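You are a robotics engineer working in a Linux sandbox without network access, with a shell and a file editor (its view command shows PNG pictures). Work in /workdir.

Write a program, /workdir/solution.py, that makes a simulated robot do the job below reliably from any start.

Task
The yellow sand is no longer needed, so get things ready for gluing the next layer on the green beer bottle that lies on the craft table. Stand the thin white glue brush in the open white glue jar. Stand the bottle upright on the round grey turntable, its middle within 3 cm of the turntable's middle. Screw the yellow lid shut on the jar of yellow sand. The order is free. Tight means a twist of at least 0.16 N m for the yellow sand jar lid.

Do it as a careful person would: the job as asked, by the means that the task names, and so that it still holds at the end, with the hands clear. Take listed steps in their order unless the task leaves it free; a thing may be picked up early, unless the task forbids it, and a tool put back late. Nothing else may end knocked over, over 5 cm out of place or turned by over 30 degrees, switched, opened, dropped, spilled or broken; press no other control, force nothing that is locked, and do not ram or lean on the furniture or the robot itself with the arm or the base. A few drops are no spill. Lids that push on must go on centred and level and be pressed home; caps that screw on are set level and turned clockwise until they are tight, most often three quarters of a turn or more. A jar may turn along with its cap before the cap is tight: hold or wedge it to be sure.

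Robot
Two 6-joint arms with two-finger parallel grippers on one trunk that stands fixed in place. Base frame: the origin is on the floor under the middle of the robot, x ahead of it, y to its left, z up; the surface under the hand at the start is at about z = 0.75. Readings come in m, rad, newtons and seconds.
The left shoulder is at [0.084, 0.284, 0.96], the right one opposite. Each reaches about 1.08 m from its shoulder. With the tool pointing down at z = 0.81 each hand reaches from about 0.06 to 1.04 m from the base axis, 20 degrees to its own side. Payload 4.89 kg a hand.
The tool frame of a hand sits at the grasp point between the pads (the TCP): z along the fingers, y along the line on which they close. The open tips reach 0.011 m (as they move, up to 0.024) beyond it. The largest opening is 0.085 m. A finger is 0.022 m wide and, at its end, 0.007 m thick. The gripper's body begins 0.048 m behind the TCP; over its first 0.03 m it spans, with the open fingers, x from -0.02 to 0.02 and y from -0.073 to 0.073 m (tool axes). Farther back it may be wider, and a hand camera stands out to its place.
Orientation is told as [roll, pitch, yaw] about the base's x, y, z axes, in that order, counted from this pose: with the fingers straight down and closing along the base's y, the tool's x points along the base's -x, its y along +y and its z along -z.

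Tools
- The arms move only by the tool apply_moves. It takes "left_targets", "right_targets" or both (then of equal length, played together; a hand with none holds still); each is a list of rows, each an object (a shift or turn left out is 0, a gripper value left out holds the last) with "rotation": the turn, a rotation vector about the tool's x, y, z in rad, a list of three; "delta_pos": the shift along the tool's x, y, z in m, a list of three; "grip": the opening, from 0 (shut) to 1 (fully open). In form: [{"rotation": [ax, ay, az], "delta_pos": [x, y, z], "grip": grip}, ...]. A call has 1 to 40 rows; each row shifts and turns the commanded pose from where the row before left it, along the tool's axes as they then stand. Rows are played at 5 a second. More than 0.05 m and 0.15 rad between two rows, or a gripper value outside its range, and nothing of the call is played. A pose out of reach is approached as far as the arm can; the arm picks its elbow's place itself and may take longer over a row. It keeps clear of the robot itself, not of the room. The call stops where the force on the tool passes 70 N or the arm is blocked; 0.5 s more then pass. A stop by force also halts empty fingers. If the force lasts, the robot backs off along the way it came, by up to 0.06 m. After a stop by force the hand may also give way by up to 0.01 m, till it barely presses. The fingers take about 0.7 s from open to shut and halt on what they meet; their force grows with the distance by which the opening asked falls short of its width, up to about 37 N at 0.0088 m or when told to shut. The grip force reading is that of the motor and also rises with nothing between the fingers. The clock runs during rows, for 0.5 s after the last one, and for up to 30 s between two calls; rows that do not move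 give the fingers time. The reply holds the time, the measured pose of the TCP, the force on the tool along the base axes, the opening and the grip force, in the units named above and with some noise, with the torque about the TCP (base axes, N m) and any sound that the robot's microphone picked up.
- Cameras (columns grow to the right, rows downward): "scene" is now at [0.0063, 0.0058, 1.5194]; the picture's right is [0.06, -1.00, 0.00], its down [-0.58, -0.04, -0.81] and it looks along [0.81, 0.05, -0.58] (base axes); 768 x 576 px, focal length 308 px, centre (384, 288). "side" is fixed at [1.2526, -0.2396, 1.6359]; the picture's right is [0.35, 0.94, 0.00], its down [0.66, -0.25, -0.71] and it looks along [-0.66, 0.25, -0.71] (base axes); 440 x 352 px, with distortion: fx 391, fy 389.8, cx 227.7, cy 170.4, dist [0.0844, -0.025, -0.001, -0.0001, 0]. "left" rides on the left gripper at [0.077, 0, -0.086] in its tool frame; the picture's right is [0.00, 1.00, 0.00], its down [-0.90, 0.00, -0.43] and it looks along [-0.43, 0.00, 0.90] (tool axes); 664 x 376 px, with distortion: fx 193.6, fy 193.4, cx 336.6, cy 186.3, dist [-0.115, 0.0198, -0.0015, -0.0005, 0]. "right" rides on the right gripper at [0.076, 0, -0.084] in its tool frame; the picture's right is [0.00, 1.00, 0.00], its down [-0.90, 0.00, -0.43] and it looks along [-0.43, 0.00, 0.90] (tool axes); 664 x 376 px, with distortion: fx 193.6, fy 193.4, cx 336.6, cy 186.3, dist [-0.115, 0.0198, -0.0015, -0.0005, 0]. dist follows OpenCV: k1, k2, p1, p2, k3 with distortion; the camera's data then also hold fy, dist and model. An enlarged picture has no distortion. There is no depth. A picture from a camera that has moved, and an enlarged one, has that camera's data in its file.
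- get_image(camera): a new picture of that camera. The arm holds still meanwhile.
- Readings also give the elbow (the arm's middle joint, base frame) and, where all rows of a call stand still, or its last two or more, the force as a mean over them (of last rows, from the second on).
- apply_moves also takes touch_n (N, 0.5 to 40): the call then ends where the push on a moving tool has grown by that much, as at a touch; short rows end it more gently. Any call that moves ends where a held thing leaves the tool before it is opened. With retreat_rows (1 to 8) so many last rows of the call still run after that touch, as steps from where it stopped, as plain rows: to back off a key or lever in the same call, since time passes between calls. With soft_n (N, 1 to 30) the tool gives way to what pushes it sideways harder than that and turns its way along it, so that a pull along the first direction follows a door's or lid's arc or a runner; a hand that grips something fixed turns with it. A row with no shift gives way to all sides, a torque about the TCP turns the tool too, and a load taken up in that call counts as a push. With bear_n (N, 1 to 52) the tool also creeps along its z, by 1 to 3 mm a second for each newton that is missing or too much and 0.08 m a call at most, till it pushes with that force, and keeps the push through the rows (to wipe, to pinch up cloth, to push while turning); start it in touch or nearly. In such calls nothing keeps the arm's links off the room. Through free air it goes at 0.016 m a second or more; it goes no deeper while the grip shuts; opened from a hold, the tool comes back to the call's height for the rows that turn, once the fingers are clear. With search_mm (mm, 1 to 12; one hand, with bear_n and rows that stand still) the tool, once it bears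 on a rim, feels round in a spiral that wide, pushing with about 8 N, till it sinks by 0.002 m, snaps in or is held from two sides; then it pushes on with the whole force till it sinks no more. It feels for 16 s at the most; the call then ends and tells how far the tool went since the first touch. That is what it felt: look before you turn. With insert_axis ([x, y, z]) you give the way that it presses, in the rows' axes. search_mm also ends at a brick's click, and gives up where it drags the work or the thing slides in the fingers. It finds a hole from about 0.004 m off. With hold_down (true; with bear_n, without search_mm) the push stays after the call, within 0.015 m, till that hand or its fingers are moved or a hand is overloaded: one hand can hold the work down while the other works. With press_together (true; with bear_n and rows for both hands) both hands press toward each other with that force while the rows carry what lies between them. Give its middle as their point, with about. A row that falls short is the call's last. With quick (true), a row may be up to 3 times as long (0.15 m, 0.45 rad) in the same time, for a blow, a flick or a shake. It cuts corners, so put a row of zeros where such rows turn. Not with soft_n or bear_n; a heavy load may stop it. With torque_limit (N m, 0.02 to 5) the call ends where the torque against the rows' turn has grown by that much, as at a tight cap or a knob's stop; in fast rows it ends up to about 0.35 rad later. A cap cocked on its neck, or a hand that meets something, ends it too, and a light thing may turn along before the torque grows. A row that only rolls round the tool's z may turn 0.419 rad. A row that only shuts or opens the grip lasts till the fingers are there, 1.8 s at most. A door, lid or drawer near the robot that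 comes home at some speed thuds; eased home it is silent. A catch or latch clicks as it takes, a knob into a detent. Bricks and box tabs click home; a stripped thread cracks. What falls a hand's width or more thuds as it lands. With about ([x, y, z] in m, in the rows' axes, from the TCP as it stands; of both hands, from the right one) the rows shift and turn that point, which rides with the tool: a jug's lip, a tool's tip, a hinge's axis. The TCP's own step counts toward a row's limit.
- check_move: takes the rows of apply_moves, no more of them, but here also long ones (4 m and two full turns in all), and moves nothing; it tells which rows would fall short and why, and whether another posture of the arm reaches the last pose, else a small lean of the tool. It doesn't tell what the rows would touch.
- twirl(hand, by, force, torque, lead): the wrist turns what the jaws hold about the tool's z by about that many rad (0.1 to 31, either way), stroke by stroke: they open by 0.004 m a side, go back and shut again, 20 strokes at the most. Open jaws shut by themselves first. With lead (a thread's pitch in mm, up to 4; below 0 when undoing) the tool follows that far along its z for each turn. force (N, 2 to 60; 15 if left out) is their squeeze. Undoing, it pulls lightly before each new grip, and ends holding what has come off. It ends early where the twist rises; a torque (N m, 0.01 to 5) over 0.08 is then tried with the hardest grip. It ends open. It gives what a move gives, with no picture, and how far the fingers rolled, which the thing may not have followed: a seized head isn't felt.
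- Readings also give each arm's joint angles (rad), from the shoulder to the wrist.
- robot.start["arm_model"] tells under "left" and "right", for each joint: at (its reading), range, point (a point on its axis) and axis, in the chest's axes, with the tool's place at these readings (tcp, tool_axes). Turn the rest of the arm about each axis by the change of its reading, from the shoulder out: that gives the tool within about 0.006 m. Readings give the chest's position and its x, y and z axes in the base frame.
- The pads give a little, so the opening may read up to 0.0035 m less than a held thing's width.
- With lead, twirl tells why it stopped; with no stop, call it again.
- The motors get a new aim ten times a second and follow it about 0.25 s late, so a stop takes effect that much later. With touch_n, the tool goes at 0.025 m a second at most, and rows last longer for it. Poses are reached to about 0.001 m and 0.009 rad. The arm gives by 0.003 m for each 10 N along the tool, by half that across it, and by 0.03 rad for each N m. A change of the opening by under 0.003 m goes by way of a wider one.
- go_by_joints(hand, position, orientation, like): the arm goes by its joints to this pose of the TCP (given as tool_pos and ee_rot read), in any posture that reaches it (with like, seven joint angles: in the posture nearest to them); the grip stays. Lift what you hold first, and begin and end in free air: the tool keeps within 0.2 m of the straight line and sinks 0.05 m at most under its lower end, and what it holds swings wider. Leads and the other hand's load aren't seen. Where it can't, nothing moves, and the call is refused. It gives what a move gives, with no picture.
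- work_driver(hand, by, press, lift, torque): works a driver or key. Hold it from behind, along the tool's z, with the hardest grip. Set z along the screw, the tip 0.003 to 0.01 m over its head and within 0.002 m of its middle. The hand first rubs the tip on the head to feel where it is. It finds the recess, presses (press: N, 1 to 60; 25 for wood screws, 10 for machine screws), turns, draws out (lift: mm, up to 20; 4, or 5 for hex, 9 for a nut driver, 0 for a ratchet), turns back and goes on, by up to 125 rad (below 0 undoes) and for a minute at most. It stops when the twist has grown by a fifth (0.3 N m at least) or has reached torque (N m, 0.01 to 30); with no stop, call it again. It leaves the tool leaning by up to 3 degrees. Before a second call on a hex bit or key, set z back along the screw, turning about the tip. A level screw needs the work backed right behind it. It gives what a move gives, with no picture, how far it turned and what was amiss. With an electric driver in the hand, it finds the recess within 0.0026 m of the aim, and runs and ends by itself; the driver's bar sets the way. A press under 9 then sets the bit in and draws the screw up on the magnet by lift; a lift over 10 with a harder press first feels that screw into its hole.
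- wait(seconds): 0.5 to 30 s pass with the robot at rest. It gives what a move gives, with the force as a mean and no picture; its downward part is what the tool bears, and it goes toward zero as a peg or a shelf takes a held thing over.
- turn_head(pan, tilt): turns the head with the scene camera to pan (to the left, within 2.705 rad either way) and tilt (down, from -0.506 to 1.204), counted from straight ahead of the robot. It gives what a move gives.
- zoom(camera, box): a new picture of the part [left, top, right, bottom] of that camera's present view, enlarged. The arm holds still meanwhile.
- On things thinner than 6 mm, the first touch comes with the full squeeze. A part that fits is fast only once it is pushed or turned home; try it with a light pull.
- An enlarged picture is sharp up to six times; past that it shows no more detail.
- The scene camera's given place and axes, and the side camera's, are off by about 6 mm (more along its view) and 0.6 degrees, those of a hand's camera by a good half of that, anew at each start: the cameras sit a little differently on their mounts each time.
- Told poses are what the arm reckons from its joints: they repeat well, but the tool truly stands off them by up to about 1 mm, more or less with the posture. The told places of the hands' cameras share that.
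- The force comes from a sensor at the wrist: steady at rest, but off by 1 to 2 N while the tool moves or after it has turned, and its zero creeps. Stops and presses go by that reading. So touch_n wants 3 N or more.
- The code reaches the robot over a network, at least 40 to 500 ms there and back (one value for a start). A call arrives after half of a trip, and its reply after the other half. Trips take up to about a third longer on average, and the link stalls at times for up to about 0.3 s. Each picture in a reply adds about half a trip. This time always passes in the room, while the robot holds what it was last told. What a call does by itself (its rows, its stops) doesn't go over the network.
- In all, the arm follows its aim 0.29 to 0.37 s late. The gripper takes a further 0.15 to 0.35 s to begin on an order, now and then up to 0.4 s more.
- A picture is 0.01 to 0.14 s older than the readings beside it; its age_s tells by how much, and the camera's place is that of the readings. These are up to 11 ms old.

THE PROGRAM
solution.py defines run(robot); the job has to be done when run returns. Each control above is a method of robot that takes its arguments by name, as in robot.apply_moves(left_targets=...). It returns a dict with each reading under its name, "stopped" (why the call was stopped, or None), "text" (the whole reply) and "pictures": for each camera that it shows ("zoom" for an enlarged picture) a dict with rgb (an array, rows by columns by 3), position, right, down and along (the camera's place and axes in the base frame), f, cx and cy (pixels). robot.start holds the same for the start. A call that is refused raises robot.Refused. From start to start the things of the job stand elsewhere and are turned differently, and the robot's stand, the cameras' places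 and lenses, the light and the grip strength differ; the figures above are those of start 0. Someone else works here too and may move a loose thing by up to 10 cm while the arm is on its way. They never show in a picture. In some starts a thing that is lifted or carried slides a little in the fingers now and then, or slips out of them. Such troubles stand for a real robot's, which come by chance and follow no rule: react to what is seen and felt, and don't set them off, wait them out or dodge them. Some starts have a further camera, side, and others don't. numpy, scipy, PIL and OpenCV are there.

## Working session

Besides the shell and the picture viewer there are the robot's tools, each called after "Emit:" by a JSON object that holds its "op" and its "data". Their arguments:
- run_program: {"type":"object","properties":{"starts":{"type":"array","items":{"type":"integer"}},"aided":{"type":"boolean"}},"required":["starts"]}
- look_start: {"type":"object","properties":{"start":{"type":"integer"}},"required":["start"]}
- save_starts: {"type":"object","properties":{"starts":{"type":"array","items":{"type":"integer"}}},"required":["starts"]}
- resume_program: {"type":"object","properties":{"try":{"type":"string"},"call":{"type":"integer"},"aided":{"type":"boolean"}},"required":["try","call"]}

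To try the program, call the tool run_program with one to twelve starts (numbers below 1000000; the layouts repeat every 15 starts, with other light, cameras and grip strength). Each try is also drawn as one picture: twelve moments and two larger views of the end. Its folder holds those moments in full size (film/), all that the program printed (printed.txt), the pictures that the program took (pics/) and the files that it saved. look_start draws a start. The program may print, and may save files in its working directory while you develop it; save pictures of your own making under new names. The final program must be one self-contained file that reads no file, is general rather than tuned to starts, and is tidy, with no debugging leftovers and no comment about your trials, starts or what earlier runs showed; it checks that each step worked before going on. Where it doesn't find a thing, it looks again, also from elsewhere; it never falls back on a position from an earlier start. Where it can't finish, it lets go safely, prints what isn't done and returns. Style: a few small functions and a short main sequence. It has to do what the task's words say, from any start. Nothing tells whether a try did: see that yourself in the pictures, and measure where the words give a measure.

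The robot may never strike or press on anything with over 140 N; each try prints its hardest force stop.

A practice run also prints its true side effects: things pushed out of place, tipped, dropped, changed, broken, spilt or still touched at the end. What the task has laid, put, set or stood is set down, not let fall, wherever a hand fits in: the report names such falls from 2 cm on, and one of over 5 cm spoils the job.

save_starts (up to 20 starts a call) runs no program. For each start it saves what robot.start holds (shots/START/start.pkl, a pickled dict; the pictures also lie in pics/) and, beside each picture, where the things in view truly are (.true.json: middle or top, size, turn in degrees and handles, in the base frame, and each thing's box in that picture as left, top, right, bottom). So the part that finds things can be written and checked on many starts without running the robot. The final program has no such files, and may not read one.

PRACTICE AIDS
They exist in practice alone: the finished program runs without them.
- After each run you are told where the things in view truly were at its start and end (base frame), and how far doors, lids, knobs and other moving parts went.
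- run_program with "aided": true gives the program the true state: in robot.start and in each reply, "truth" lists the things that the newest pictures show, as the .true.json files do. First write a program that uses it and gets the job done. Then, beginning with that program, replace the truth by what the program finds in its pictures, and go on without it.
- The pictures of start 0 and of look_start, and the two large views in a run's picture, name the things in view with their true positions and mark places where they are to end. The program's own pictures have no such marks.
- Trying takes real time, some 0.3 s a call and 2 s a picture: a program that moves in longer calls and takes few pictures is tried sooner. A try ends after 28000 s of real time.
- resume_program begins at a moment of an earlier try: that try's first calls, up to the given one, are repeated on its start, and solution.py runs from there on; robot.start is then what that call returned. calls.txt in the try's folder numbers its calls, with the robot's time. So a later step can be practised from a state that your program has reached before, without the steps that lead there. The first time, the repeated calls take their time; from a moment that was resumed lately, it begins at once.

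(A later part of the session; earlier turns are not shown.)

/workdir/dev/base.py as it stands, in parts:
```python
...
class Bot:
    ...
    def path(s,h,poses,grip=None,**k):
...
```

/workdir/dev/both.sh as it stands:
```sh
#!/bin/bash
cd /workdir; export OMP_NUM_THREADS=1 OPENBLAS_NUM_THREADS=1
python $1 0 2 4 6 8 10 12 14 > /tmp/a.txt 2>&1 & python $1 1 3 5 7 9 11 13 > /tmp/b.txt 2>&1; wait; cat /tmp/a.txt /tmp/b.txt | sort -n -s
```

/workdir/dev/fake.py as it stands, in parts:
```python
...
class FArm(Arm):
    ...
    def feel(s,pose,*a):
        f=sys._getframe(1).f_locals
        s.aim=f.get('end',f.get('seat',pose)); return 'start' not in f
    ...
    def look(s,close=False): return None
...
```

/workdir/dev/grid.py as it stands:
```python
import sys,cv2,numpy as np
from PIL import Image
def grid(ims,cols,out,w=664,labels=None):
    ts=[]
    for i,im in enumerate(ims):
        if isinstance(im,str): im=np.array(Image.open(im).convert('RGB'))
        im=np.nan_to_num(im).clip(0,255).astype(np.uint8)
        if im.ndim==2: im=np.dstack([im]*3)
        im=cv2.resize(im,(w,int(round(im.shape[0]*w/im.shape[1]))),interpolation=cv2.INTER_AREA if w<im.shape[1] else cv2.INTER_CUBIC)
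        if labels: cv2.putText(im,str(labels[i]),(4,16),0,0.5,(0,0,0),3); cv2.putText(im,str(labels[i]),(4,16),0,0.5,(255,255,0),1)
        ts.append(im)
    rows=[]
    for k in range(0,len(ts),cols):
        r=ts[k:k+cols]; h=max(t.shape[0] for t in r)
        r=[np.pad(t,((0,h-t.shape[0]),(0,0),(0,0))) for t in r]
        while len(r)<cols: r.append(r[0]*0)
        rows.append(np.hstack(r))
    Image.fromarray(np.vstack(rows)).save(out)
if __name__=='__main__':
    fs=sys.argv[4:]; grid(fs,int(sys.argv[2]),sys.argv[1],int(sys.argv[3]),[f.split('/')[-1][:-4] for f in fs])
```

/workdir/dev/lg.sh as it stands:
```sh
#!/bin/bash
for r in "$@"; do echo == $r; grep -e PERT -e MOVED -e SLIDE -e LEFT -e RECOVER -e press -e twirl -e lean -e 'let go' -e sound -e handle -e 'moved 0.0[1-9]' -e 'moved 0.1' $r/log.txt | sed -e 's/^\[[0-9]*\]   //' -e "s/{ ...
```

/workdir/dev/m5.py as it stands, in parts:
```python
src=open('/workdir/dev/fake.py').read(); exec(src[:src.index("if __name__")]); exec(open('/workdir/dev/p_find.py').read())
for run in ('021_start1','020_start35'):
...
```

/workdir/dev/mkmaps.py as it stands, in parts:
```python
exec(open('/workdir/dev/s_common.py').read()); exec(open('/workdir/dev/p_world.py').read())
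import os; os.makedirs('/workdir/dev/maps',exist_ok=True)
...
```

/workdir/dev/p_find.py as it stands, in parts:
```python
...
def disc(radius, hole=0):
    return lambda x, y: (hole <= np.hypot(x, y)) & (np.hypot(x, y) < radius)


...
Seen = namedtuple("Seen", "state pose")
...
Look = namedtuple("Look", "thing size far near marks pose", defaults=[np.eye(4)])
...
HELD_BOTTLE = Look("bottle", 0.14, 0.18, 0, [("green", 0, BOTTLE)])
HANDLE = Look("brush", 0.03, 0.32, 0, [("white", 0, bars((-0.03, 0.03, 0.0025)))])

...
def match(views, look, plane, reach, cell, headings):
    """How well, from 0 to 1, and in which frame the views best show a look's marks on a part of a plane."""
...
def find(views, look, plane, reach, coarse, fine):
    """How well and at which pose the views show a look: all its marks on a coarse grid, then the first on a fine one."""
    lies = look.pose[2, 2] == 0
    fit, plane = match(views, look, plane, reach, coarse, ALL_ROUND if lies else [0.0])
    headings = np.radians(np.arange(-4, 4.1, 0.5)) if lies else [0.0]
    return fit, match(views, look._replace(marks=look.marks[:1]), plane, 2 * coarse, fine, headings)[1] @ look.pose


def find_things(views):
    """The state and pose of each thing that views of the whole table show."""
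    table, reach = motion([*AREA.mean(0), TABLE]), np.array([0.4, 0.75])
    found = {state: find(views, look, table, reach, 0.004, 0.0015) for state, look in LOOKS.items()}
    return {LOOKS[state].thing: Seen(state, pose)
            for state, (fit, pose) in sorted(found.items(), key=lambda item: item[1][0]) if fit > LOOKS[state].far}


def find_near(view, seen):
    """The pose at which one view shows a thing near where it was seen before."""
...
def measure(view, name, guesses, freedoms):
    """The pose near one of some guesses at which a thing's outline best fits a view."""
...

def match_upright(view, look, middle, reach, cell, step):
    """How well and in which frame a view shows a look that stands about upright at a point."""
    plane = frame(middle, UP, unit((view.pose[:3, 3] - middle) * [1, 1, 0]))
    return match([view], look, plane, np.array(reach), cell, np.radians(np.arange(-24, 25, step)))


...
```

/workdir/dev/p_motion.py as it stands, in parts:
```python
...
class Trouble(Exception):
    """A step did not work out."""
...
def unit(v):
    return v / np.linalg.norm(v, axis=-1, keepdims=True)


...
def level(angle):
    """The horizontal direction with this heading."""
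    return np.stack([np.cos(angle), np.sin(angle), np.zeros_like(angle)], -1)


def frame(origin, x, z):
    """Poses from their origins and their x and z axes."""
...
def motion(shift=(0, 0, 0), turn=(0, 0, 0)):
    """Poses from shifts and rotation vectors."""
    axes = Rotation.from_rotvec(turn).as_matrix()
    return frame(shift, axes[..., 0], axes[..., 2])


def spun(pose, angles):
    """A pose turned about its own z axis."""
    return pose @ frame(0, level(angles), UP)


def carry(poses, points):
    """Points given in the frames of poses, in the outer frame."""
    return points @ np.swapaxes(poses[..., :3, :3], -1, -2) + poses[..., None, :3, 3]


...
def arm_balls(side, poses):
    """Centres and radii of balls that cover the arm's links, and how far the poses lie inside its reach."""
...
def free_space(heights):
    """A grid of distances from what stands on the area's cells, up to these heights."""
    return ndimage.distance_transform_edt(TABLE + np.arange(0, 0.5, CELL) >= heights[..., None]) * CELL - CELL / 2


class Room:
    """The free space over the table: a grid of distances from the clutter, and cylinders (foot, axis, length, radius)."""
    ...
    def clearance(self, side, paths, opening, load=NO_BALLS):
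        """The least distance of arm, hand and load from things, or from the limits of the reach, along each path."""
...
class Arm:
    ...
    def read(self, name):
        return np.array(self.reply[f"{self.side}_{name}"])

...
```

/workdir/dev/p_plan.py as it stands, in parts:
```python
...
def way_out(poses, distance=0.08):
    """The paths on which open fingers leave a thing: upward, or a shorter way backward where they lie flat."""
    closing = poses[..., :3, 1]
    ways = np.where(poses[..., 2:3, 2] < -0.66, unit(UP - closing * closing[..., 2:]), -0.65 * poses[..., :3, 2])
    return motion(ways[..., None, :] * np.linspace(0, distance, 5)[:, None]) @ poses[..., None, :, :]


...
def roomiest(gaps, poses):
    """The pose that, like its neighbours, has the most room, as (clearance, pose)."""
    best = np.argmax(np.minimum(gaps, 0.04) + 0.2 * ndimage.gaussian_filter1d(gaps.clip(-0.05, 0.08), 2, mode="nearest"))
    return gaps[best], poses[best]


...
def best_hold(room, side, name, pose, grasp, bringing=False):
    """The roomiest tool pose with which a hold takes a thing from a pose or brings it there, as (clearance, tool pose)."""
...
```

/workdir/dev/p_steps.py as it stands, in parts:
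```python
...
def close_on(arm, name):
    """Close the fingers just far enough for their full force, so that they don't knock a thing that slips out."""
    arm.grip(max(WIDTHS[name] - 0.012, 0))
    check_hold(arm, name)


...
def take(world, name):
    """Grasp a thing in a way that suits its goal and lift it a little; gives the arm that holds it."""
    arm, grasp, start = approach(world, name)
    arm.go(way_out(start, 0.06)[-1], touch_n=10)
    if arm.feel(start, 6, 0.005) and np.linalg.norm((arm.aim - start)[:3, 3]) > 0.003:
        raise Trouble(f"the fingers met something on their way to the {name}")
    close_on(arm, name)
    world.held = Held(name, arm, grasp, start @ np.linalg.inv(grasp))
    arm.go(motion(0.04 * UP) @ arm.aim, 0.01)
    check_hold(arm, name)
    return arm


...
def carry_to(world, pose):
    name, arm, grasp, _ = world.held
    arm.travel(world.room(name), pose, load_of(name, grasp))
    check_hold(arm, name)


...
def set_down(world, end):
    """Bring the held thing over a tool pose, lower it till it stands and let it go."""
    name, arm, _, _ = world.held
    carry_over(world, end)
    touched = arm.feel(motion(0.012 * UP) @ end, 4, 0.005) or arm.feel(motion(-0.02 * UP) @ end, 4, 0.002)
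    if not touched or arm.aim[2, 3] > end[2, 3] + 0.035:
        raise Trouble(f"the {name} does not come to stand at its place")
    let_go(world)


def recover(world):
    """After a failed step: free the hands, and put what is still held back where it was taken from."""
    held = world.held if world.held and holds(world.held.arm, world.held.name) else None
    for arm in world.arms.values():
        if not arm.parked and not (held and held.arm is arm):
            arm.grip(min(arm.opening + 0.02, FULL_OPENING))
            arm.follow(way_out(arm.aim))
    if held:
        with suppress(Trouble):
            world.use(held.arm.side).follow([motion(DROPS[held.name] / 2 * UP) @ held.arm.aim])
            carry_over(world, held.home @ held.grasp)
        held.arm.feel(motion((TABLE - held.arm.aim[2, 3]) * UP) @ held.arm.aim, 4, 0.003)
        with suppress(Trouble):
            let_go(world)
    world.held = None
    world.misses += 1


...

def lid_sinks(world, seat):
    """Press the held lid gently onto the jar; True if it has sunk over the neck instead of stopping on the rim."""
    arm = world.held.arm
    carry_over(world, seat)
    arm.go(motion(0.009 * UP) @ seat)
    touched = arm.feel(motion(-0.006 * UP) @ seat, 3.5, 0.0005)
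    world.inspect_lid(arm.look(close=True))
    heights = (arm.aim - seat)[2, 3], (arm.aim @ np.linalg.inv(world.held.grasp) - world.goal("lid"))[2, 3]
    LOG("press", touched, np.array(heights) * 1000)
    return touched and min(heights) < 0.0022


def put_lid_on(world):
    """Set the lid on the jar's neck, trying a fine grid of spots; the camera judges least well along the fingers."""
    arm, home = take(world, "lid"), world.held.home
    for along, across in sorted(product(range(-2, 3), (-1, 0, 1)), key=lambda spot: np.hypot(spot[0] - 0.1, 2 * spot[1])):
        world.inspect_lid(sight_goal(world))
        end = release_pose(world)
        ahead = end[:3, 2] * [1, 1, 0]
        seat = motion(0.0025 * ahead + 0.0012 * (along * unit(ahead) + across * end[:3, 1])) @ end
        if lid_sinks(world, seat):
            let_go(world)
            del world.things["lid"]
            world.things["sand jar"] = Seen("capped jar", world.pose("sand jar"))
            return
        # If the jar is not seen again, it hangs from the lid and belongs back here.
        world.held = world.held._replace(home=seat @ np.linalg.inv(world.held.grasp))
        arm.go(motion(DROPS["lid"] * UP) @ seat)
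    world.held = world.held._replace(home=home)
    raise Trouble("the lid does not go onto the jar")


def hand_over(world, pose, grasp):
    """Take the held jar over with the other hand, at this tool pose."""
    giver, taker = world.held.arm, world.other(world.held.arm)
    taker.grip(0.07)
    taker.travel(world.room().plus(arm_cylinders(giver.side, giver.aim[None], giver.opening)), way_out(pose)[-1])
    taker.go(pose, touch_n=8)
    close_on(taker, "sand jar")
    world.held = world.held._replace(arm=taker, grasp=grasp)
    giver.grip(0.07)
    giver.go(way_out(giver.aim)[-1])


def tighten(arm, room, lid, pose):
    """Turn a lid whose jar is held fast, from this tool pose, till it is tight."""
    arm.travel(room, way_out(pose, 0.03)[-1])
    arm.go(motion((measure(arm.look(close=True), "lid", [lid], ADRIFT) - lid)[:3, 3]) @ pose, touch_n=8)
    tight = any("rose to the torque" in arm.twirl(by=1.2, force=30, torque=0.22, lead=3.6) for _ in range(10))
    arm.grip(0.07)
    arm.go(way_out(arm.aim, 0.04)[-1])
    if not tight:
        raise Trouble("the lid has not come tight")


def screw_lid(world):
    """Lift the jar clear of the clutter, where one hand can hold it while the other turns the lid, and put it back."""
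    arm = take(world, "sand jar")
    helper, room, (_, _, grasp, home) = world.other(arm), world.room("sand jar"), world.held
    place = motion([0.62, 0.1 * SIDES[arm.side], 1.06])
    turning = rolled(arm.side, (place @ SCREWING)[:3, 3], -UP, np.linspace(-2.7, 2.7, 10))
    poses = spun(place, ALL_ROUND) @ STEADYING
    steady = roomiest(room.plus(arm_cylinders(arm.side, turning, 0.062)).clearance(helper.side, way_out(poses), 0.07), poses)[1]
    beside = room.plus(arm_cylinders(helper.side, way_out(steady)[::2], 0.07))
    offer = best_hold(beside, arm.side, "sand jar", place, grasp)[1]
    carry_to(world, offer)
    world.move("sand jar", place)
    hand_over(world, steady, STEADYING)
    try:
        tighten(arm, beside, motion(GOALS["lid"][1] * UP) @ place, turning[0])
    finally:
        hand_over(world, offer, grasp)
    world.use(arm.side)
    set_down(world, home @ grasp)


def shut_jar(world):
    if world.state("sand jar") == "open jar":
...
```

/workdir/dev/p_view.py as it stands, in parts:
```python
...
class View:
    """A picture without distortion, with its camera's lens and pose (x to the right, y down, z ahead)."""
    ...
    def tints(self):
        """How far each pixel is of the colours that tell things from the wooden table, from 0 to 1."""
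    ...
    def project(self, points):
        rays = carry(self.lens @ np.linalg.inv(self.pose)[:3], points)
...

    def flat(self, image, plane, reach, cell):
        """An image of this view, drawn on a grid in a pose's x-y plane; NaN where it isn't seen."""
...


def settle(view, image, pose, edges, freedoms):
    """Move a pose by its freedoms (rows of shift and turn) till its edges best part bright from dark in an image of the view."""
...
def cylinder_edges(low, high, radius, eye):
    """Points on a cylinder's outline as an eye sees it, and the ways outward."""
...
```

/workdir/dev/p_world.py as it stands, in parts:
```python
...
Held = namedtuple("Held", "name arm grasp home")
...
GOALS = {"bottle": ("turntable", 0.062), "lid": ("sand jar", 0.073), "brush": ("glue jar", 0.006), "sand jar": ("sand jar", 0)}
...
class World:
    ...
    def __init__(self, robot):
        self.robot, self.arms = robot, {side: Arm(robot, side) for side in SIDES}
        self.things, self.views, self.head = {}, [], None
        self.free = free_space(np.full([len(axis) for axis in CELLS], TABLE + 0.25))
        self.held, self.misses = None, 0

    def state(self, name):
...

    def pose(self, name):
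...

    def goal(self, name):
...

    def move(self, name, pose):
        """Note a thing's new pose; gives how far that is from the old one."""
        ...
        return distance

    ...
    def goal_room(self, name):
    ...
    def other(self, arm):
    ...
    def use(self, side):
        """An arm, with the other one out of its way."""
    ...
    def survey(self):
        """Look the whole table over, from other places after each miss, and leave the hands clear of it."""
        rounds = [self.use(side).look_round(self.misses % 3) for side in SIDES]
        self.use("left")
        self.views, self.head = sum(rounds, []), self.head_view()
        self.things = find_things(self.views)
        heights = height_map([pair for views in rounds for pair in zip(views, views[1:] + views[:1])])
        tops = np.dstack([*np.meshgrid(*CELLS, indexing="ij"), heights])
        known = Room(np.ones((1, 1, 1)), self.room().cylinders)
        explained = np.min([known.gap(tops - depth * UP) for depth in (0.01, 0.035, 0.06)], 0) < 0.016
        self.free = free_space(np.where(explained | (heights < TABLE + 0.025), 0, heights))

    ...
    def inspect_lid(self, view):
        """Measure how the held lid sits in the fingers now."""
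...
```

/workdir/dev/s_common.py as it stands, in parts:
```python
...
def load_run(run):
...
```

```bash
cd /workdir && python - <<'EOF'
for r in ('035_start100','035_start104'):
    L=[l.split() for l in open(f'runs/{r}/calls.txt')]
    out=[];run=0
    for i,l in enumerate(L):
        if l[3]=='turn_head': print(r,'head at',l[0],l[1],'then',' '.join(f"{x[0]}:{x[1]}:{x[3][:3]}" for x in L[i+1:i+17]))
EOF
dev/lg.sh runs/034_start78 | head -20; grep -a -c SLIDE runs/0[23]*/log.txt | grep -v ':0'
```

```text
035_start100 head at 54 69.0 then 55:69.3:get 56:93.2:app 57:99.9:app 58:100.2:zoo 59:102.2:app 60:105.5:app 61:106.9:app 62:108.8:app 63:114.1:app 64:114.4:zoo 65:123.8:app 66:128.7:app 67:130.2:app 68:134.4:app 69:134.7:zoo 70:136.4:app
035_start100 head at 157 327.7 then 158:328.0:get 159:342.6:app 160:348.5:app 161:348.7:zoo 162:350.6:app 163:353.9:app 164:355.6:app 165:357.4:app 166:361.7:app 167:362.0:zoo 168:365.9:app 169:367.3:app 170:372.0:app 171:372.2:zoo 172:374.0:app 173:376.0:app
035_start100 head at 231 447.9 then 232:448.2:get 233:463.4:app 234:469.1:app 235:469.4:zoo 236:471.0:app 237:472.9:app 238:474.0:app 239:477.5:app 240:477.8:get 241:479.4:app 242:479.6:get 243:481.2:app 244:481.5:get 245:483.1:app 246:483.3:get 247:485.8:app
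035_start100 head at 290 535.7 then 291:535.9:get 292:549.9:app 293:556.4:app 294:556.6:zoo 295:558.5:app 296:560.3:app 297:561.4:app 298:566.0:app 299:566.2:get 300:567.9:app 301:568.1:get 302:569.7:app 303:570.0:get 304:572.5:app 305:572.7:get 306:574.3:app
035_start100 head at 349 618.9 then 350:619.2:get 351:631.7:app 352:640.4:app 353:640.6:get 354:650.4:app 355:653.7:app 356:655.4:app 357:657.2:app 358:660.8:app 359:662.4:app 360:664.3:app 361:671.9:app 362:673.0:app 363:675.4:app 364:675.6:get 365:678.1:app
035_start100 head at 414 729.6 then 415:729.9:get 416:742.8:app 417:752.7:app 418:756.4:app 419:756.7:get 420:766.4:app 421:769.8:app 422:770.9:app 423:772.8:app 424:782.1:app 425:785.1:app 426:786.2:app 427:789.4:app 428:789.6:get 429:792.1:app 430:792.3:get
035_start100 head at 478 846.4 then 479:846.6:get 480:859.2:app 481:868.2:app 482:871.1:app 483:871.4:get 484:880.9:app 485:884.4:app 486:885.5:app 487:887.3:app 488:896.6:app 489:899.7:app 490:900.8:app 491:903.0:app 492:903.3:get 493:904.9:app 494:905.1:get
035_start100 head at 542 957.1 then 543:957.4:get 544:970.0:app 545:979.1:app 546:982.0:app 547:982.3:get 548:992.0:app 549:995.4:app 550:996.4:app 551:998.5:app 552:1007.8:app 553:1010.9:app 554:1012.8:app 555:1015.1:app 556:1015.4:get 557:1017.0:app 558:1017.2:get
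035_start100 head at 606 1069.2 then 607:1069.5:get 608:1082.8:app 609:1087.5:app 610:1087.8:get 611:1093.6:app 612:1097.1:app 613:1098.8:app 614:1100.7:app 615:1107.7:app 616:1107.9:get 617:1114.9:app 618:1120.2:app 619:1123.1:app 620:1124.7:app 621:1126.4:app 622:1128.3:app
035_start100 head at 674 1186.5 then 675:1186.8:get
035_start104 head at 54 55.1 then 55:55.1:get 56:83.0:app 57:90.6:app 58:90.7:zoo 59:92.4:app 60:95.8:app 61:97.3:app 62:99.1:app 63:108.2:app 64:117.0:app 65:118.6:app 66:118.7:zoo 67:121.8:app 68:123.1:app 69:128.0:app 70:128.1:zoo
035_start104 head at 162 315.2 then 163:315.3:get 164:328.8:app 165:337.1:app 166:337.2:get 167:347.1:app 168:350.4:app 169:351.8:app 170:353.6:app 171:356.4:app 172:357.7:app 173:359.5:app 174:367.5:app 175:368.4:app 176:370.8:app 177:370.9:get 178:372.3:app
035_start104 head at 227 412.9 then 228:413.0:get 229:426.3:app 230:435.0:app 231:435.1:get 232:446.4:app 233:449.6:app 234:451.2:app 235:452.9:app 236:462.1:app 237:467.2:app 238:468.3:tur 239:468.4:get 240:472.6:app 241:475.0:app 242:476.8:app 243:478.1:app
035_start104 head at 238 468.3 then 239:468.4:get 240:472.6:app 241:475.0:app 242:476.8:app 243:478.1:app 244:479.7:app 245:485.9:app 246:486.9:app 247:489.1:app 248:489.2:get 249:490.6:app 250:490.7:get 251:492.1:app 252:492.2:get 253:493.6:app 254:493.7:get
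035_start104 head at 298 531.3 then 299:531.3:get 300:544.8:app 301:549.8:app 302:549.8:get 303:555.6:app 304:559.0:app 305:560.6:app 306:562.4:app 307:571.3:app 308:572.7:app 309:572.8:get 310:577.4:app 311:582.6:app 312:585.2:app 313:587.0:app 314:588.6:app
035_start104 head at 367 636.8 then 368:636.8:get
== runs/034_start78
[0] PERT misses 1
[114] LEFT HAND yellow sand jar lid [0.954 0.074 0.795] -> [0.948 0.07 0.755] yaw 65.0 tilt 0 tools [[0.94, 0.07, 0.97], [0.52, -0.66, 1.2]]
[114] RECOVER the left hand was stopped (stopped in row 12 (left hand): the held thing left the tool; the commanded pose is now the measured one) ['run', 'shut_jar', 'put
[252] press True [-0.123 1.935]
[252] let go lid [ 0.4 -0.8 1.4]a0.2t0 foot z 0.825
[320] twirl {'stopped': None, 't': 320.4, 'fingers rolled': 1.204, 'strokes': 2}
[329] twirl {'stopped': None, 't': 329.0, 'fingers rolled': 1.204, 'strokes': 2}
[338] SLIDE yellow sand jar lid by [ 2.1 0.2 -0.7] at [0.616 0.099 1.136] tilt 1
[338] twirl {'stopped': None, 't': 337.9, 'fingers rolled': 1.204, 'strokes': 2}
[354] twirl rose to the torque asked for', 't': 354.3, 'fingers rolled': 0.663, 'strokes': 2}
[396] let go sand jar [ 0.8 -3.7 0.5]a0.0t0 foot z 0.751
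[518] LEFT HAND beer bottle [0.615 0.24 0.788] -> [0.625 0.251 0.787] yaw -145.0 tilt 90 tools [[0.52, 0.66, 1.2], [0.62, 0.23, 0.83]]
[518] RECOVER the bottle is not in the right hand ['run', 'stand_bottle', 'take', 'check_hold']
[659] SLIDE beer bottle by [ 4. -0.6 1.8] at [ 0.632 -0.306 0.995] tilt 1
[661] lean -4.193 0.252 true 1
[668] lean 6.118 0.259 true 3
[675] lean -6.813 0.264 true 3
[686] let go bottle [-0.3 0.7 6.3]a0.2t4 foot z 0.82
[826] let go brush [-0. -0.5 0.5]a0.2t89 foot z 0.754
runs/023_start13/log.txt:2
runs/023_start62/log.txt:4
runs/023_start63/log.txt:1
runs/023_start66/log.txt:1
runs/023_start67/log.txt:1
runs/023_start68/log.txt:3
runs/027_start13/log.txt:3
runs/027_start69/log.txt:2
runs/027_start70/log.txt:4
runs/027_start71/log.txt:1
runs/027_start72/log.txt:2
runs/027_start74/log.txt:6
runs/030_start75/log.txt:2
runs/030_start76/log.txt:3
runs/030_start79/log.txt:3
runs/030_start83/log.txt:1
runs/034_start77/log.txt:1
runs/034_start78/log.txt:2
runs/034_start80/log.txt:1
runs/034_start81/log.txt:1
runs/034_start82/log.txt:1
runs/034_start86/log.txt:4
```

View /workdir/runs/035_start100/film/07_728s.png

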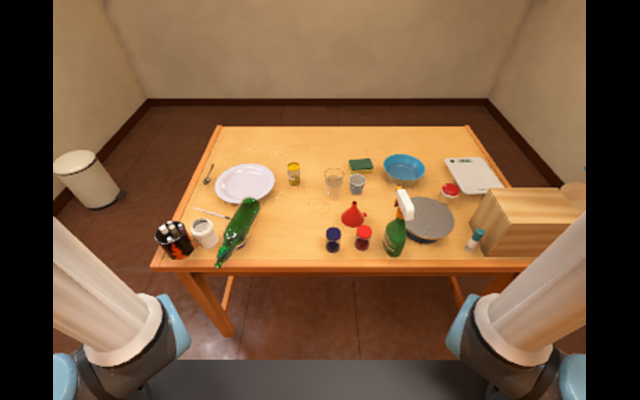

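```bash
cd /workdir && python - <<'EOF'
import glob,json,os
fs=sorted(glob.glob('runs/035_start100/pics/*.json'))
for f in fs:
    j=json.load(open(f))
    if ('left' in f[-12:] or 'right' in f[-12:]) and j['position'][2]<1.15 and int(os.path.basename(f)[:3])>330: print(f,[round(x,3) for x in j['position']])
print(json.load(open('runs/035_start100/pics/192_zoom.json')))
EOF
cat dev/fake.py
```

```text
runs/035_start100/pics/393_right.json [0.526, 0.114, 0.965]
runs/035_start100/pics/462_right.json [0.578, 0.183, 0.96]
runs/035_start100/pics/528_right.json [0.578, 0.182, 0.959]
runs/035_start100/pics/594_right.json [0.58, 0.183, 0.961]
runs/035_start100/pics/659_left.json [0.646, 0.398, 0.968]
runs/035_start100/pics/665_left.json [0.431, 0.241, 1.037]
{'position': [0.7584, 0.0853, 0.9548], 'right': [-0.9944, -0.1057, -0.0012], 'down': [-0.1028, 0.9656, 0.2389], 'along': [-0.0241, 0.2377, -0.9711], 'f': 333.0, 'cx': 330.2, 'cy': 208.3, 'age_s': 0.028}
import pickle,sys,json,glob,time,os
for f in ('p_motion','p_view','p_find','p_plan','p_world','p_steps','t_known'): exec(open(f'/workdir/dev/{f}.py').read())
src=open('/workdir/dev/world.py').read(); exec(src[src.index('def truth'):])
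def LOG(*a): pass
OUT=[]; LOW=[]
class FArm(Arm):
    def __init__(s,side): s.side=side; s.rest=Arm(type('R',(),{'start':{side+'_ee_rot':[0,0,0],side+'_tool_pos':[0,0,0]}}),side).rest; s.aim=s.rest; s.w=FULL_OPENING; s.n=0
    opening=property(lambda s:s.w)
    def measured(s): return s.aim
    def follow(s,poses,**k):
        if arm_balls(s.side,np.array(poses))[2].min()<0: LOW.append('UNREACH:'+sys._getframe(3).f_code.co_name)
        s.aim=poses[-1]
    def feel(s,pose,*a):
        f=sys._getframe(1).f_locals
        s.aim=f.get('end',f.get('seat',pose)); return 'start' not in f
    def grip(s,o):
        f=sys._getframe(1).f_locals; s.w=WIDTHS[f['name']] if sys._getframe(1).f_code.co_name=='close_on' else o
    def weight(s): s.n+=1; return s.n
    def twirl(s,**k): s.aim=spun(s.aim,RNG.uniform(1,5.3)); return 'rose to the torque'
    def look(s,close=False): return None
    def travel(s,room,pose,load=NO_BALLS):
        g=best_route(room,s.side,s.aim,pose,s.w,load)[0]
        if g<0.012: LOW.append(f'{sys._getframe(1).f_code.co_name}<{sys._getframe(2).f_code.co_name}:{g*1000:.0f}')
        Arm.travel(s,room,pose,load)
class FWorld(World):
    def __init__(s,free,th):
        s.arms={k:FArm(k) for k in SIDES}; s.free=free; s.held=None; s.misses=0
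        st={'bottle':'lying bottle','brush':'lying brush','sand jar':'open jar'}; s.things={n:Seen(st.get(n,n),P) for n,P in th.items()}
    def inspect(s,*a): return 0
    def track(s,*a): return 0
    def inspect_lid(s,view): pass
    def head_view(s): return None
def measure(v,n,g,f): return g[0]
LEANS=[]
def bottle_lean(v,t): return LEANS.pop() if LEANS else 0
_pt=plan_transfer
def plan_transfer(room,gr,n,p,g):
    r=_pt(room,gr,n,p,g); b,e=best_hold(gr,r[0],n,g,r[1],True)
    OUT.append(f"{n[:3]} {r[0][0]}{[i for i,h in enumerate(HOLDS[n]) if h is r[1]][0]} {best_hold(room,r[0],n,p,r[1])[0]*1000:.0f}/{b*1000:.0f} az{np.degrees(np.arctan2(e[1,2],e[0,2])):.0f}"); return r
def play(free,th,steps=(shut_jar,stand_bottle,stand_brush)):
    w=FWorld(free,th); OUT.clear(); LOW.clear(); LEANS[:]=[np.radians(TILT)]
    for step in steps:
        try: step(w); w.use('left'); w.use('right')
        except Trouble as e:
            import traceback; OUT.append(f'FAIL({e} @{[f.name for f in traceback.extract_tb(e.__traceback__)][-3:-1]})'); w.held=None
            for a in w.arms.values(): a.aim=a.rest
    return ' | '.join(OUT)+'  '+' '.join(LOW)
def free_for(s,d):
    f=f'/workdir/dev/maps/{s}.npy'
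    if os.path.exists(f): return np.load(f).astype(float)
    H=known_heights(d); return free_space(np.where(H>0,H+0.01,0))-0.005
RNG=np.random.default_rng(0); TILT=float(os.environ.get('TILT',0))
if __name__=='__main__':
    for s in [int(a) for a in sys.argv[1:]] or range(15):
        d,th=layout(s); print(s,play(free_for(s,d),th,[globals()[k] for k in os.environ.get('STEPS','shut_jar stand_bottle stand_brush').split()]),flush=True)
```

```bash
cd /workdir && cat >> dev/s_common.py <<'EOF'
def load_pic(path,mount=np.eye(4)):
    p=json.load(open(path+'.json')); p['rgb']=cv2.imread(path+'.png')[...,::-1].copy()
    for k in ('position','right','down','along'): p[k]=np.array(p[k])
    return View(p,mount)
EOF
cat > dev/s29.py <<'EOF'
exec(open('/workdir/dev/s_common.py').read())
from PIL import Image
R='/workdir/runs/035_start100/pics/'
v=load_pic(R+'462_right')
c=np.array([0.533,0.264,0.802]); 
best=[]
for yaw in (69-90,69+90,69,69+180):
    ax=level(np.radians(yaw)); P=frame(c*[1,1,0]+[0,0,0.788]-0.139*ax,UP,ax)
    try:
        p1=find_near(v,Seen('lying bottle',P)); break
    except Trouble as e: print(e)
mid=lambda P: carry(P,np.array([[0,0,0.139]]))[0]
print('find_near',mid(p1),p1[:3,2])
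p2=measure(v,'bottle',[p1],ROLLING); print('measure',mid(p2),p2[:3,2], 'lat',(mid(p2)-c)@p2[:3,1],'along',(mid(p2)-c)@p2[:3,2])
F=np.vstack([ROLLING,[(0.004,0,0,0,0,0)]])
tint,cyl=OUTLINES['bottle']
t=time.time(); f,p3=settle(v,v.tints[tint],p2,partial(cylinder_edges,*cyl),F); print(f,time.time()-t,mid(p3),p3[:3,2],'lat',(mid(p3)-c)@p3[:3,1],'along',(mid(p3)-c)@p3[:3,2])
im=cv2.resize(v.rgb.astype(np.uint8),None,fx=2,fy=2)
for P,colr in ((p2,(255,0,0)),(p3,(0,0,255))):
    pts,_=cylinder_edges(*cyl,carry(np.linalg.inv(P),v.pose[:3,3])[0])
    for q in v.project(carry(P,pts)): cv2.circle(im,(int(q[0]*2+.5),int(q[1]*2+.5)),1,colr,-1)
Image.fromarray(im).save('/workdir/out/b100.png')
EOF
python dev/s29.py
```

```text
find_near [0.546 0.259 0.788] [-0.985  0.174  0.   ]
measure [0.529 0.263 0.788] [-0.984  0.18   0.   ] lat -0.0019400861035088104 along 0.0035454846956235035
0.3739056866264343 1.1130425930023193 [0.527 0.262 0.793] [-0.983  0.181  0.   ] lat -0.0030440797749466055 along 0.005639393000221007
```

View /workdir/out/b100.png

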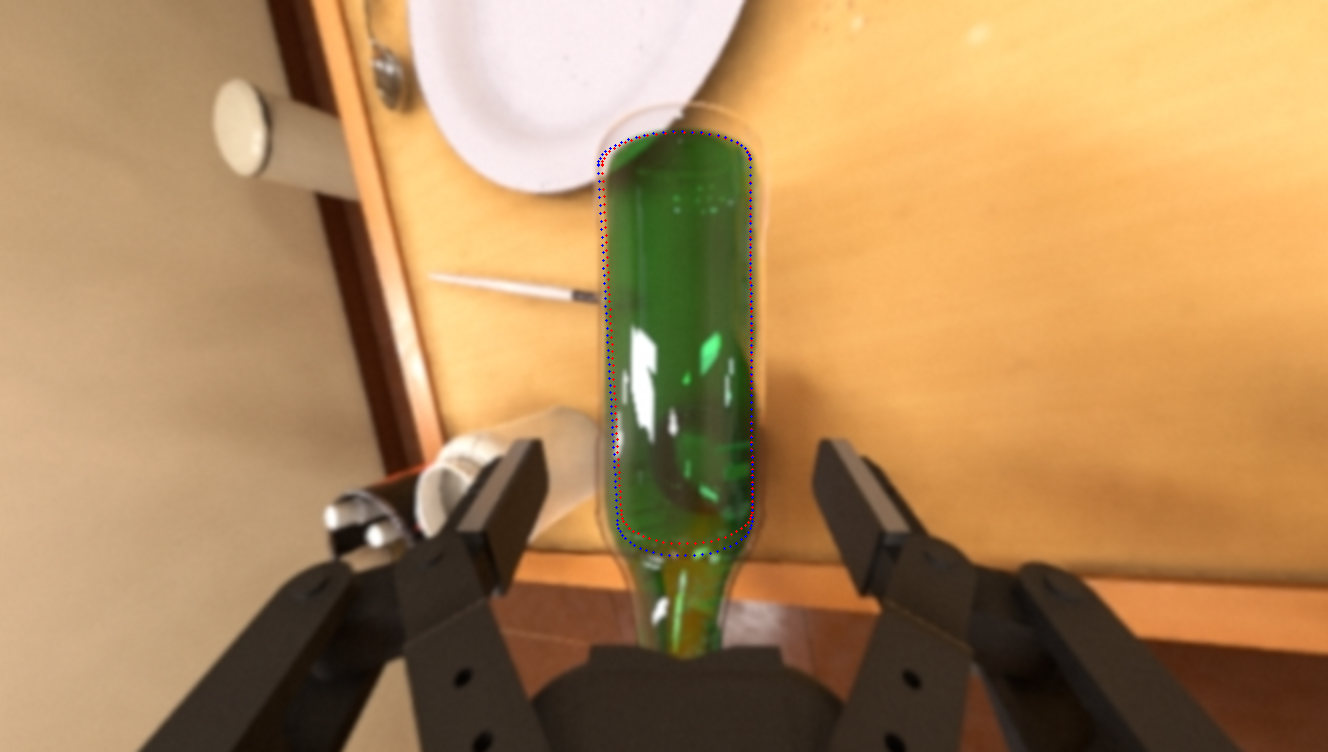

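```bash
cd /workdir && cat > dev/s30.py <<'EOF'
exec(open('/workdir/dev/s_common.py').read())
import os
from PIL import Image
R='/workdir/runs/035_start100/pics/'
S=[]
# (label, view, pose)
def on_table(v):
    ray=v.pose[:3,2]; c=v.pose[:3,3]+ray*(0.756-v.pose[2,3])/ray[2]
    return find([v],LOOKS['lid'],motion([c[0],c[1],TABLE]),0.05,0.002,0.0004)
for run in sorted(glob.glob('/workdir/runs/035_start*')):
    zs=sorted(glob.glob(run+'/pics/*_zoom.png'))
    for z in [zs[0]]+([R+'192_zoom.png'] if run.endswith('100') else []):
        v=load_pic(z[:-4]); f,P=on_table(v); S.append((run[-3:]+z[-12:-9]+' table',v,P,f))
for run in sorted(glob.glob('/workdir/runs/03[04]_start*')+glob.glob('/workdir/runs/027_start*')):
    pics=load_run(os.path.basename(run)); z=[p for p in pics if p['tag']=='close' and p['cam']!='scene' and p['rgb'].shape==pics[0]['rgb'].shape or p['tag']=='close' and p['cam']!='scene']
    v=z[0]['view']; f,P=on_table(v); S.append((run[-3:]+' table',v,P,f))
pickle.dump([(a,v,P,f) for a,v,P,f in S],open('/tmp/hol.pkl','wb'))
W=[]
for a,v,P,f in S:
    sc=[match([v],Look('lid',0.024,0,0,[('dark',0.011,disc(r1,r0))]),P,0.004,0.0005,[0.0])[0] for r1,r0 in ((0.0215,0.017),(0.022,0.019),(0.021,0.015))]
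    g=v.flat(v.rgb,P@motion(0.011*UP),0.03,0.0004); W.append(np.nan_to_num(g).astype(np.uint8))
    print(a,f'{f:.2f}',np.round(sc,3))
while len(W)%8: W.append(W[0]*0)
Image.fromarray(np.vstack([np.hstack(W[i:i+8]) for i in range(0,len(W),8)])).save('/workdir/out/hol.png')
EOF
python dev/s30.py
```

```text
100071 table 0.81 [0.011 0.03  0.002]
100192 table 0.53 [0.122 0.055 0.125]
101071 table 0.76 [0.01  0.021 0.   ]
102072 table 0.78 [0.014 0.026 0.   ]
103070 table 0.88 [0.013 0.019 0.   ]
104069 table 0.90 [0.014 0.017 0.   ]
105071 table 0.84 [0.016 0.031 0.   ]
106069 table 0.88 [0.027 0.039 0.004]
107069 table 0.77 [0.009 0.027 0.   ]
t13 table 0.84 [0.015 0.023 0.   ]
t69 table 0.90 [0.013 0.029 0.   ]
t70 table 0.79 [0.013 0.039 0.002]
t71 table 0.87 [0.015 0.03  0.   ]
t72 table 0.86 [0.019 0.026 0.005]
t74 table 0.88 [0.014 0.019 0.   ]
t75 table 0.00 [0.001 0.001 0.001]
t76 table 0.05 [0.001 0.004 0.001]
t79 table 0.10 [0.    0.008 0.   ]
t83 table 0.83 [0.024 0.04  0.   ]
t77 table 0.81 [0.012 0.023 0.   ]
t78 table 0.84 [0.014 0.026 0.   ]
t80 table 0.85 [0.011 0.029 0.   ]
t81 table 0.87 [0.014 0.022 0.   ]
t82 table 0.88 [0.016 0.027 0.   ]
t86 table 0.88 [0.017 0.027 0.   ]
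```

View /workdir/out/hol.png

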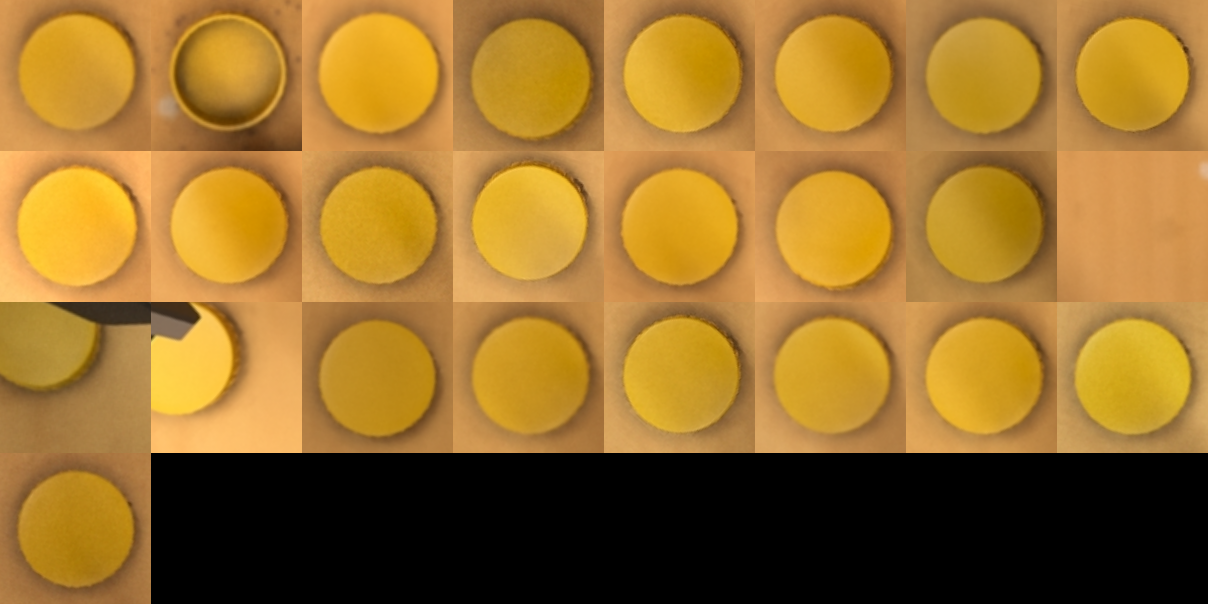

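```bash
cd /workdir && cat > dev/s31.py <<'EOF'
exec(open('/workdir/dev/s_common.py').read())
OVER=motion((0,0,0.011),(np.pi,0,0))
room=Room(free_space(np.full([len(a) for a in CELLS],TABLE+0.0)))
res=[]
for x,y,z in [(0.6,0,1.1),(0.7,0,1.1),(0.6,0.15,1.1),(0.6,-0.15,1.1),(0.6,0,1.2),(0.7,0.15,1.15),(0.7,-0.15,1.15)]:
  for az,el in product(range(30,151,15),range(-60,61,15)):
    ax=np.cos(np.radians(el))*level(np.radians(az))+np.sin(np.radians(el))*UP
    P=spun(frame(np.array([x,y,z]),unit(np.cross(ax,UP)),ax),ALL_ROUND)
    G=[arm_balls('left',way_out(P@g))[2].min(-1) for g in HOLDS['lid']]
    T=[arm_balls('right',way_out(spun(P@OVER,np.pi/2)@g))[2].min(-1) for g in HOLDS['lid']]
    T2=[np.maximum(t,np.roll(t,30)) for t in T]
    res.append((min(np.minimum(a,b).max() for a in G for b in T2),min(np.minimum(a,b).max() for a in G for b in T),x,y,z,az,el))
for r in sorted(res,reverse=True)[:25]: print(np.round(r,3))
EOF
python dev/s31.py
```

```text
[  0.235   0.235   0.6     0.15    1.1    45.    -60.   ]
[  0.231   0.072   0.6    -0.15    1.1   135.     60.   ]
[  0.211   0.211   0.6     0.15    1.1    30.    -60.   ]
[  0.206   0.072   0.6    -0.15    1.1   150.     60.   ]
[  0.198   0.071   0.6    -0.15    1.1   120.     60.   ]
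[  0.197   0.197   0.6     0.15    1.1    60.    -60.   ]
[  0.195   0.065   0.6    -0.15    1.1   120.     45.   ]
[  0.184   0.007   0.7     0.15    1.15   75.    -30.   ]
[  0.181   0.181   0.7    -0.15    1.15  105.     30.   ]
[  0.18   0.18   0.6    0.15   1.1   60.   -45.  ]
[  0.176  -0.03    0.7     0.15    1.15   90.    -45.   ]
[  0.175   0.051   0.6    -0.15    1.1   135.     45.   ]
[  0.172   0.172   0.6     0.15    1.1    45.    -45.   ]
[ 0.161  0.161  0.7   -0.15   1.15  90.    45.   ]
[  0.16   0.01   0.6    0.15   1.1   90.   -45.  ]
[ 0.16  0.16  0.6  -0.15  1.1  90.   45.  ]
[  0.154   0.152   0.6     0.15    1.1    30.    -45.   ]
[  0.152   0.043   0.6    -0.15    1.1   150.     45.   ]
[  0.146   0.121   0.6    -0.15    1.1   105.     30.   ]
[  0.146   0.067   0.6     0.      1.2   135.     60.   ]
[  0.145   0.119   0.6     0.15    1.1    75.    -30.   ]
[  0.145   0.113   0.6     0.      1.2    45.    -60.   ]
[  0.14    0.037   0.6     0.15    1.1    90.    -30.   ]
[  0.136   0.013   0.6     0.15    1.1   105.    -60.   ]
[ 0.133  0.133  0.6   -0.15   1.1   90.    30.   ]
```

```bash
cd /workdir && python - <<'EOF'
def sub(p,old,new):
    s=open(p).read(); assert s.count(old)==1,(p,old); open(p,'w').write(s.replace(old,new))
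sub('dev/p_find.py','''HANDLE = Look(''','''HOLLOW = Look("lid", 0.024, 0, 0.04, [("dark", 0.011, disc(0.021, 0.015))])
HANDLE = Look(''')
sub('dev/p_find.py','''def match_upright(''','''def hollow_shows(view, lid):
    """Whether a close view shows the shaded wall of a lid that is upside down."""
    return match([view], HOLLOW, lid, 0.004, 0.0005, [0.0])[0] > HOLLOW.near


def match_upright(''')
sub('dev/p_world.py','''        self.things, self.views, self.head = {}, [], None
''','''        self.things, self.first_seen, self.views, self.head = {}, {}, [], None
''')
sub('dev/p_world.py','''        self.things = find_things(self.views)
''','''        self.things = find_things(self.views)
        self.first_seen = self.things | self.first_seen
''')
sub('dev/p_steps.py','''    if arm.feel(start, 6, 0.005) and np.linalg.norm((arm.aim - start)[:3, 3]) > 0.003:
        raise Trouble(f"the fingers met something on their way to the {name}")
    close_on(arm, name)
    world.held = Held(name, arm, grasp, start @ np.linalg.inv(grasp))
''','''    # What lies may rest on something, and is then met early.
    leeway = 0.003 if world.state(name) in ("capped jar", "standing bottle") else 0.025
    if arm.feel(start, 6, 0.005) and np.linalg.norm((arm.aim - start)[:3, 3]) > leeway:
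        raise Trouble(f"the fingers met something on their way to the {name}")
    close_on(arm, name)
    world.held = Held(name, arm, grasp, arm.aim @ np.linalg.inv(grasp))
''')
old=open('dev/p_steps.py').read()
a=old.index('def hand_over'); b=old.index('def tighten')
ho=old[a:b]
sub('dev/p_steps.py',ho,'')
ho=ho.replace('held jar over','held thing over').replace('close_on(taker, "sand jar")','close_on(taker, world.held.name)')
sub('dev/p_steps.py','def recover(world):',ho+'def recover(world):')
sub('dev/p_steps.py','''def lid_sinks(''','''def note_lid_held(world, arm, grasp, place):
    """Note a new hold on the lid, and how it can be put back at a place on the table."""
    pose = best_hold(world.room("lid"), arm.side, "lid", place, grasp)[1]
    world.held = Held("lid", arm, grasp, pose @ np.linalg.inv(grasp))


def turn_lid_over(world):
    """Pass a lid that is held from its hollow side to the other hand, with the fingers crosswise."""
    _, giver, grasp, home = world.held
    taker, room, sign = world.other(giver), world.room("lid"), SIDES[giver.side]
    _, new_grasp = max(((best_hold(world.goal_room("lid"), taker.side, "lid", world.goal("lid"), hold, bringing=True)[0], hold)
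                        for hold in HOLDS["lid"]), key=lambda plan: min(plan[0], 0.02))
    crosswise = motion(0.011 * UP, np.pi * level(sign * np.pi / 4)) @ new_grasp
    places = spun(motion([0.6, -0.15 * sign, 1.25], (-0.8 * sign, 0, 0)), ALL_ROUND)
    gaps = [room.clearance(arm.side, way_out(places @ hold), 0.07) for arm, hold in ((giver, grasp), (taker, crosswise))]
    place = roomiest(np.min(gaps, 0), places)[1]
    carry_to(world, place @ grasp)
    world.move("lid", place)
    hand_over(world, place @ crosswise, new_grasp)
    note_lid_held(world, taker, new_grasp, home)
    world.use(taker.side)


def take_lid(world):
    """Take the lid up with its hollow side down; gives the arm that holds it."""
    arm = take(world, "lid")
    view = arm.look(close=True)
    world.inspect_lid(view)
    if hollow_shows(view, arm.aim @ np.linalg.inv(world.held.grasp)):
        turn_lid_over(world)
    return world.held.arm


def lid_sinks(''')
sub('dev/p_steps.py','arm, home = take(world, "lid"), world.held.home','arm, home = take_lid(world), world.held.home')
sub('dev/p_steps.py','''    hand_over(world, steady, STEADYING)
    try:
''','''    try:
        hand_over(world, steady, STEADYING)
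    except Trouble:
        # The lid is as wide as the jar, so it may have stayed in the fingers alone.
        if helper.opening < 0.04 and "lid" in world.first_seen:
            world.things |= {"sand jar": Seen("open jar", home), "lid": world.first_seen["lid"]}
            note_lid_held(world, arm, motion(-GOALS["lid"][1] * UP) @ grasp, world.pose("lid"))
        raise
    try:
''')
sub('dev/fake.py','''LEANS=[]
''','''LEANS=[]
def hollow_shows(v,p): return bool(os.environ.get('FLIP'))
''')
sub('dev/fake.py',"s.held=None; s.misses=0","s.held=None; s.misses=0; s.first_seen={}")
EOF
export STEPS=shut_jar FLIP=1; time dev/both.sh dev/fake.py 2>&1 | cut -c1-220 | tail -20
```

```text
0 lid l1 13/56 az48 | FAIL(no clear way for the right hand @['hand_over', 'travel'])  hand_over<turn_lid_over:-48
1 lid l2 57/46 az-54 | FAIL(no clear way for the right hand @['hand_over', 'travel'])  hand_over<turn_lid_over:-31
2 lid l1 40/64 az-96 | FAIL(no clear way for the right hand @['hand_over', 'travel'])  hand_over<turn_lid_over:-31
3 lid l1 57/31 az102 | FAIL(no clear way for the right hand @['hand_over', 'travel'])  hand_over<turn_lid_over:-31
4 lid l0 39/43 az-114 | FAIL(no clear way for the right hand @['hand_over', 'travel'])  hand_over<turn_lid_over:-31
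5 lid l1 58/41 az-108 | FAIL(no clear way for the right hand @['hand_over', 'travel'])  hand_over<turn_lid_over:-31
6 lid l1 55/36 az-66 | FAIL(no clear way for the right hand @['hand_over', 'travel'])  hand_over<turn_lid_over:-31
7 lid l2 58/44 az-36 | FAIL(no clear way for the right hand @['hand_over', 'travel'])  hand_over<turn_lid_over:-48
8 lid l2 41/40 az-42 | FAIL(no clear way for the right hand @['hand_over', 'travel'])  hand_over<turn_lid_over:-48
9 lid l2 57/26 az24 | FAIL(no clear way for the right hand @['hand_over', 'travel'])  hand_over<turn_lid_over:-31
10 lid l0 30/30 az-60 | FAIL(no clear way for the right hand @['hand_over', 'travel'])  hand_over<turn_lid_over:-31
11 lid l3 26/76 az-78 | FAIL(no clear way for the right hand @['hand_over', 'travel'])  hand_over<turn_lid_over:-48
12 lid r0 40/35 az102 | FAIL(no clear way for the left hand @['carry_to', 'travel'])  hand_over<turn_lid_over:-3 UNREACH:travel carry_to<sight_goal:-31
13 lid l1 19/38 az54 | FAIL(no clear way for the right hand @['hand_over', 'travel'])  hand_over<turn_lid_over:-31
14 lid l1 12/42 az48 | FAIL(no clear way for the right hand @['hand_over', 'travel'])  hand_over<turn_lid_over:-48
real	0m19.342s
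user	0m34.540s
sys	0m0.892s
```

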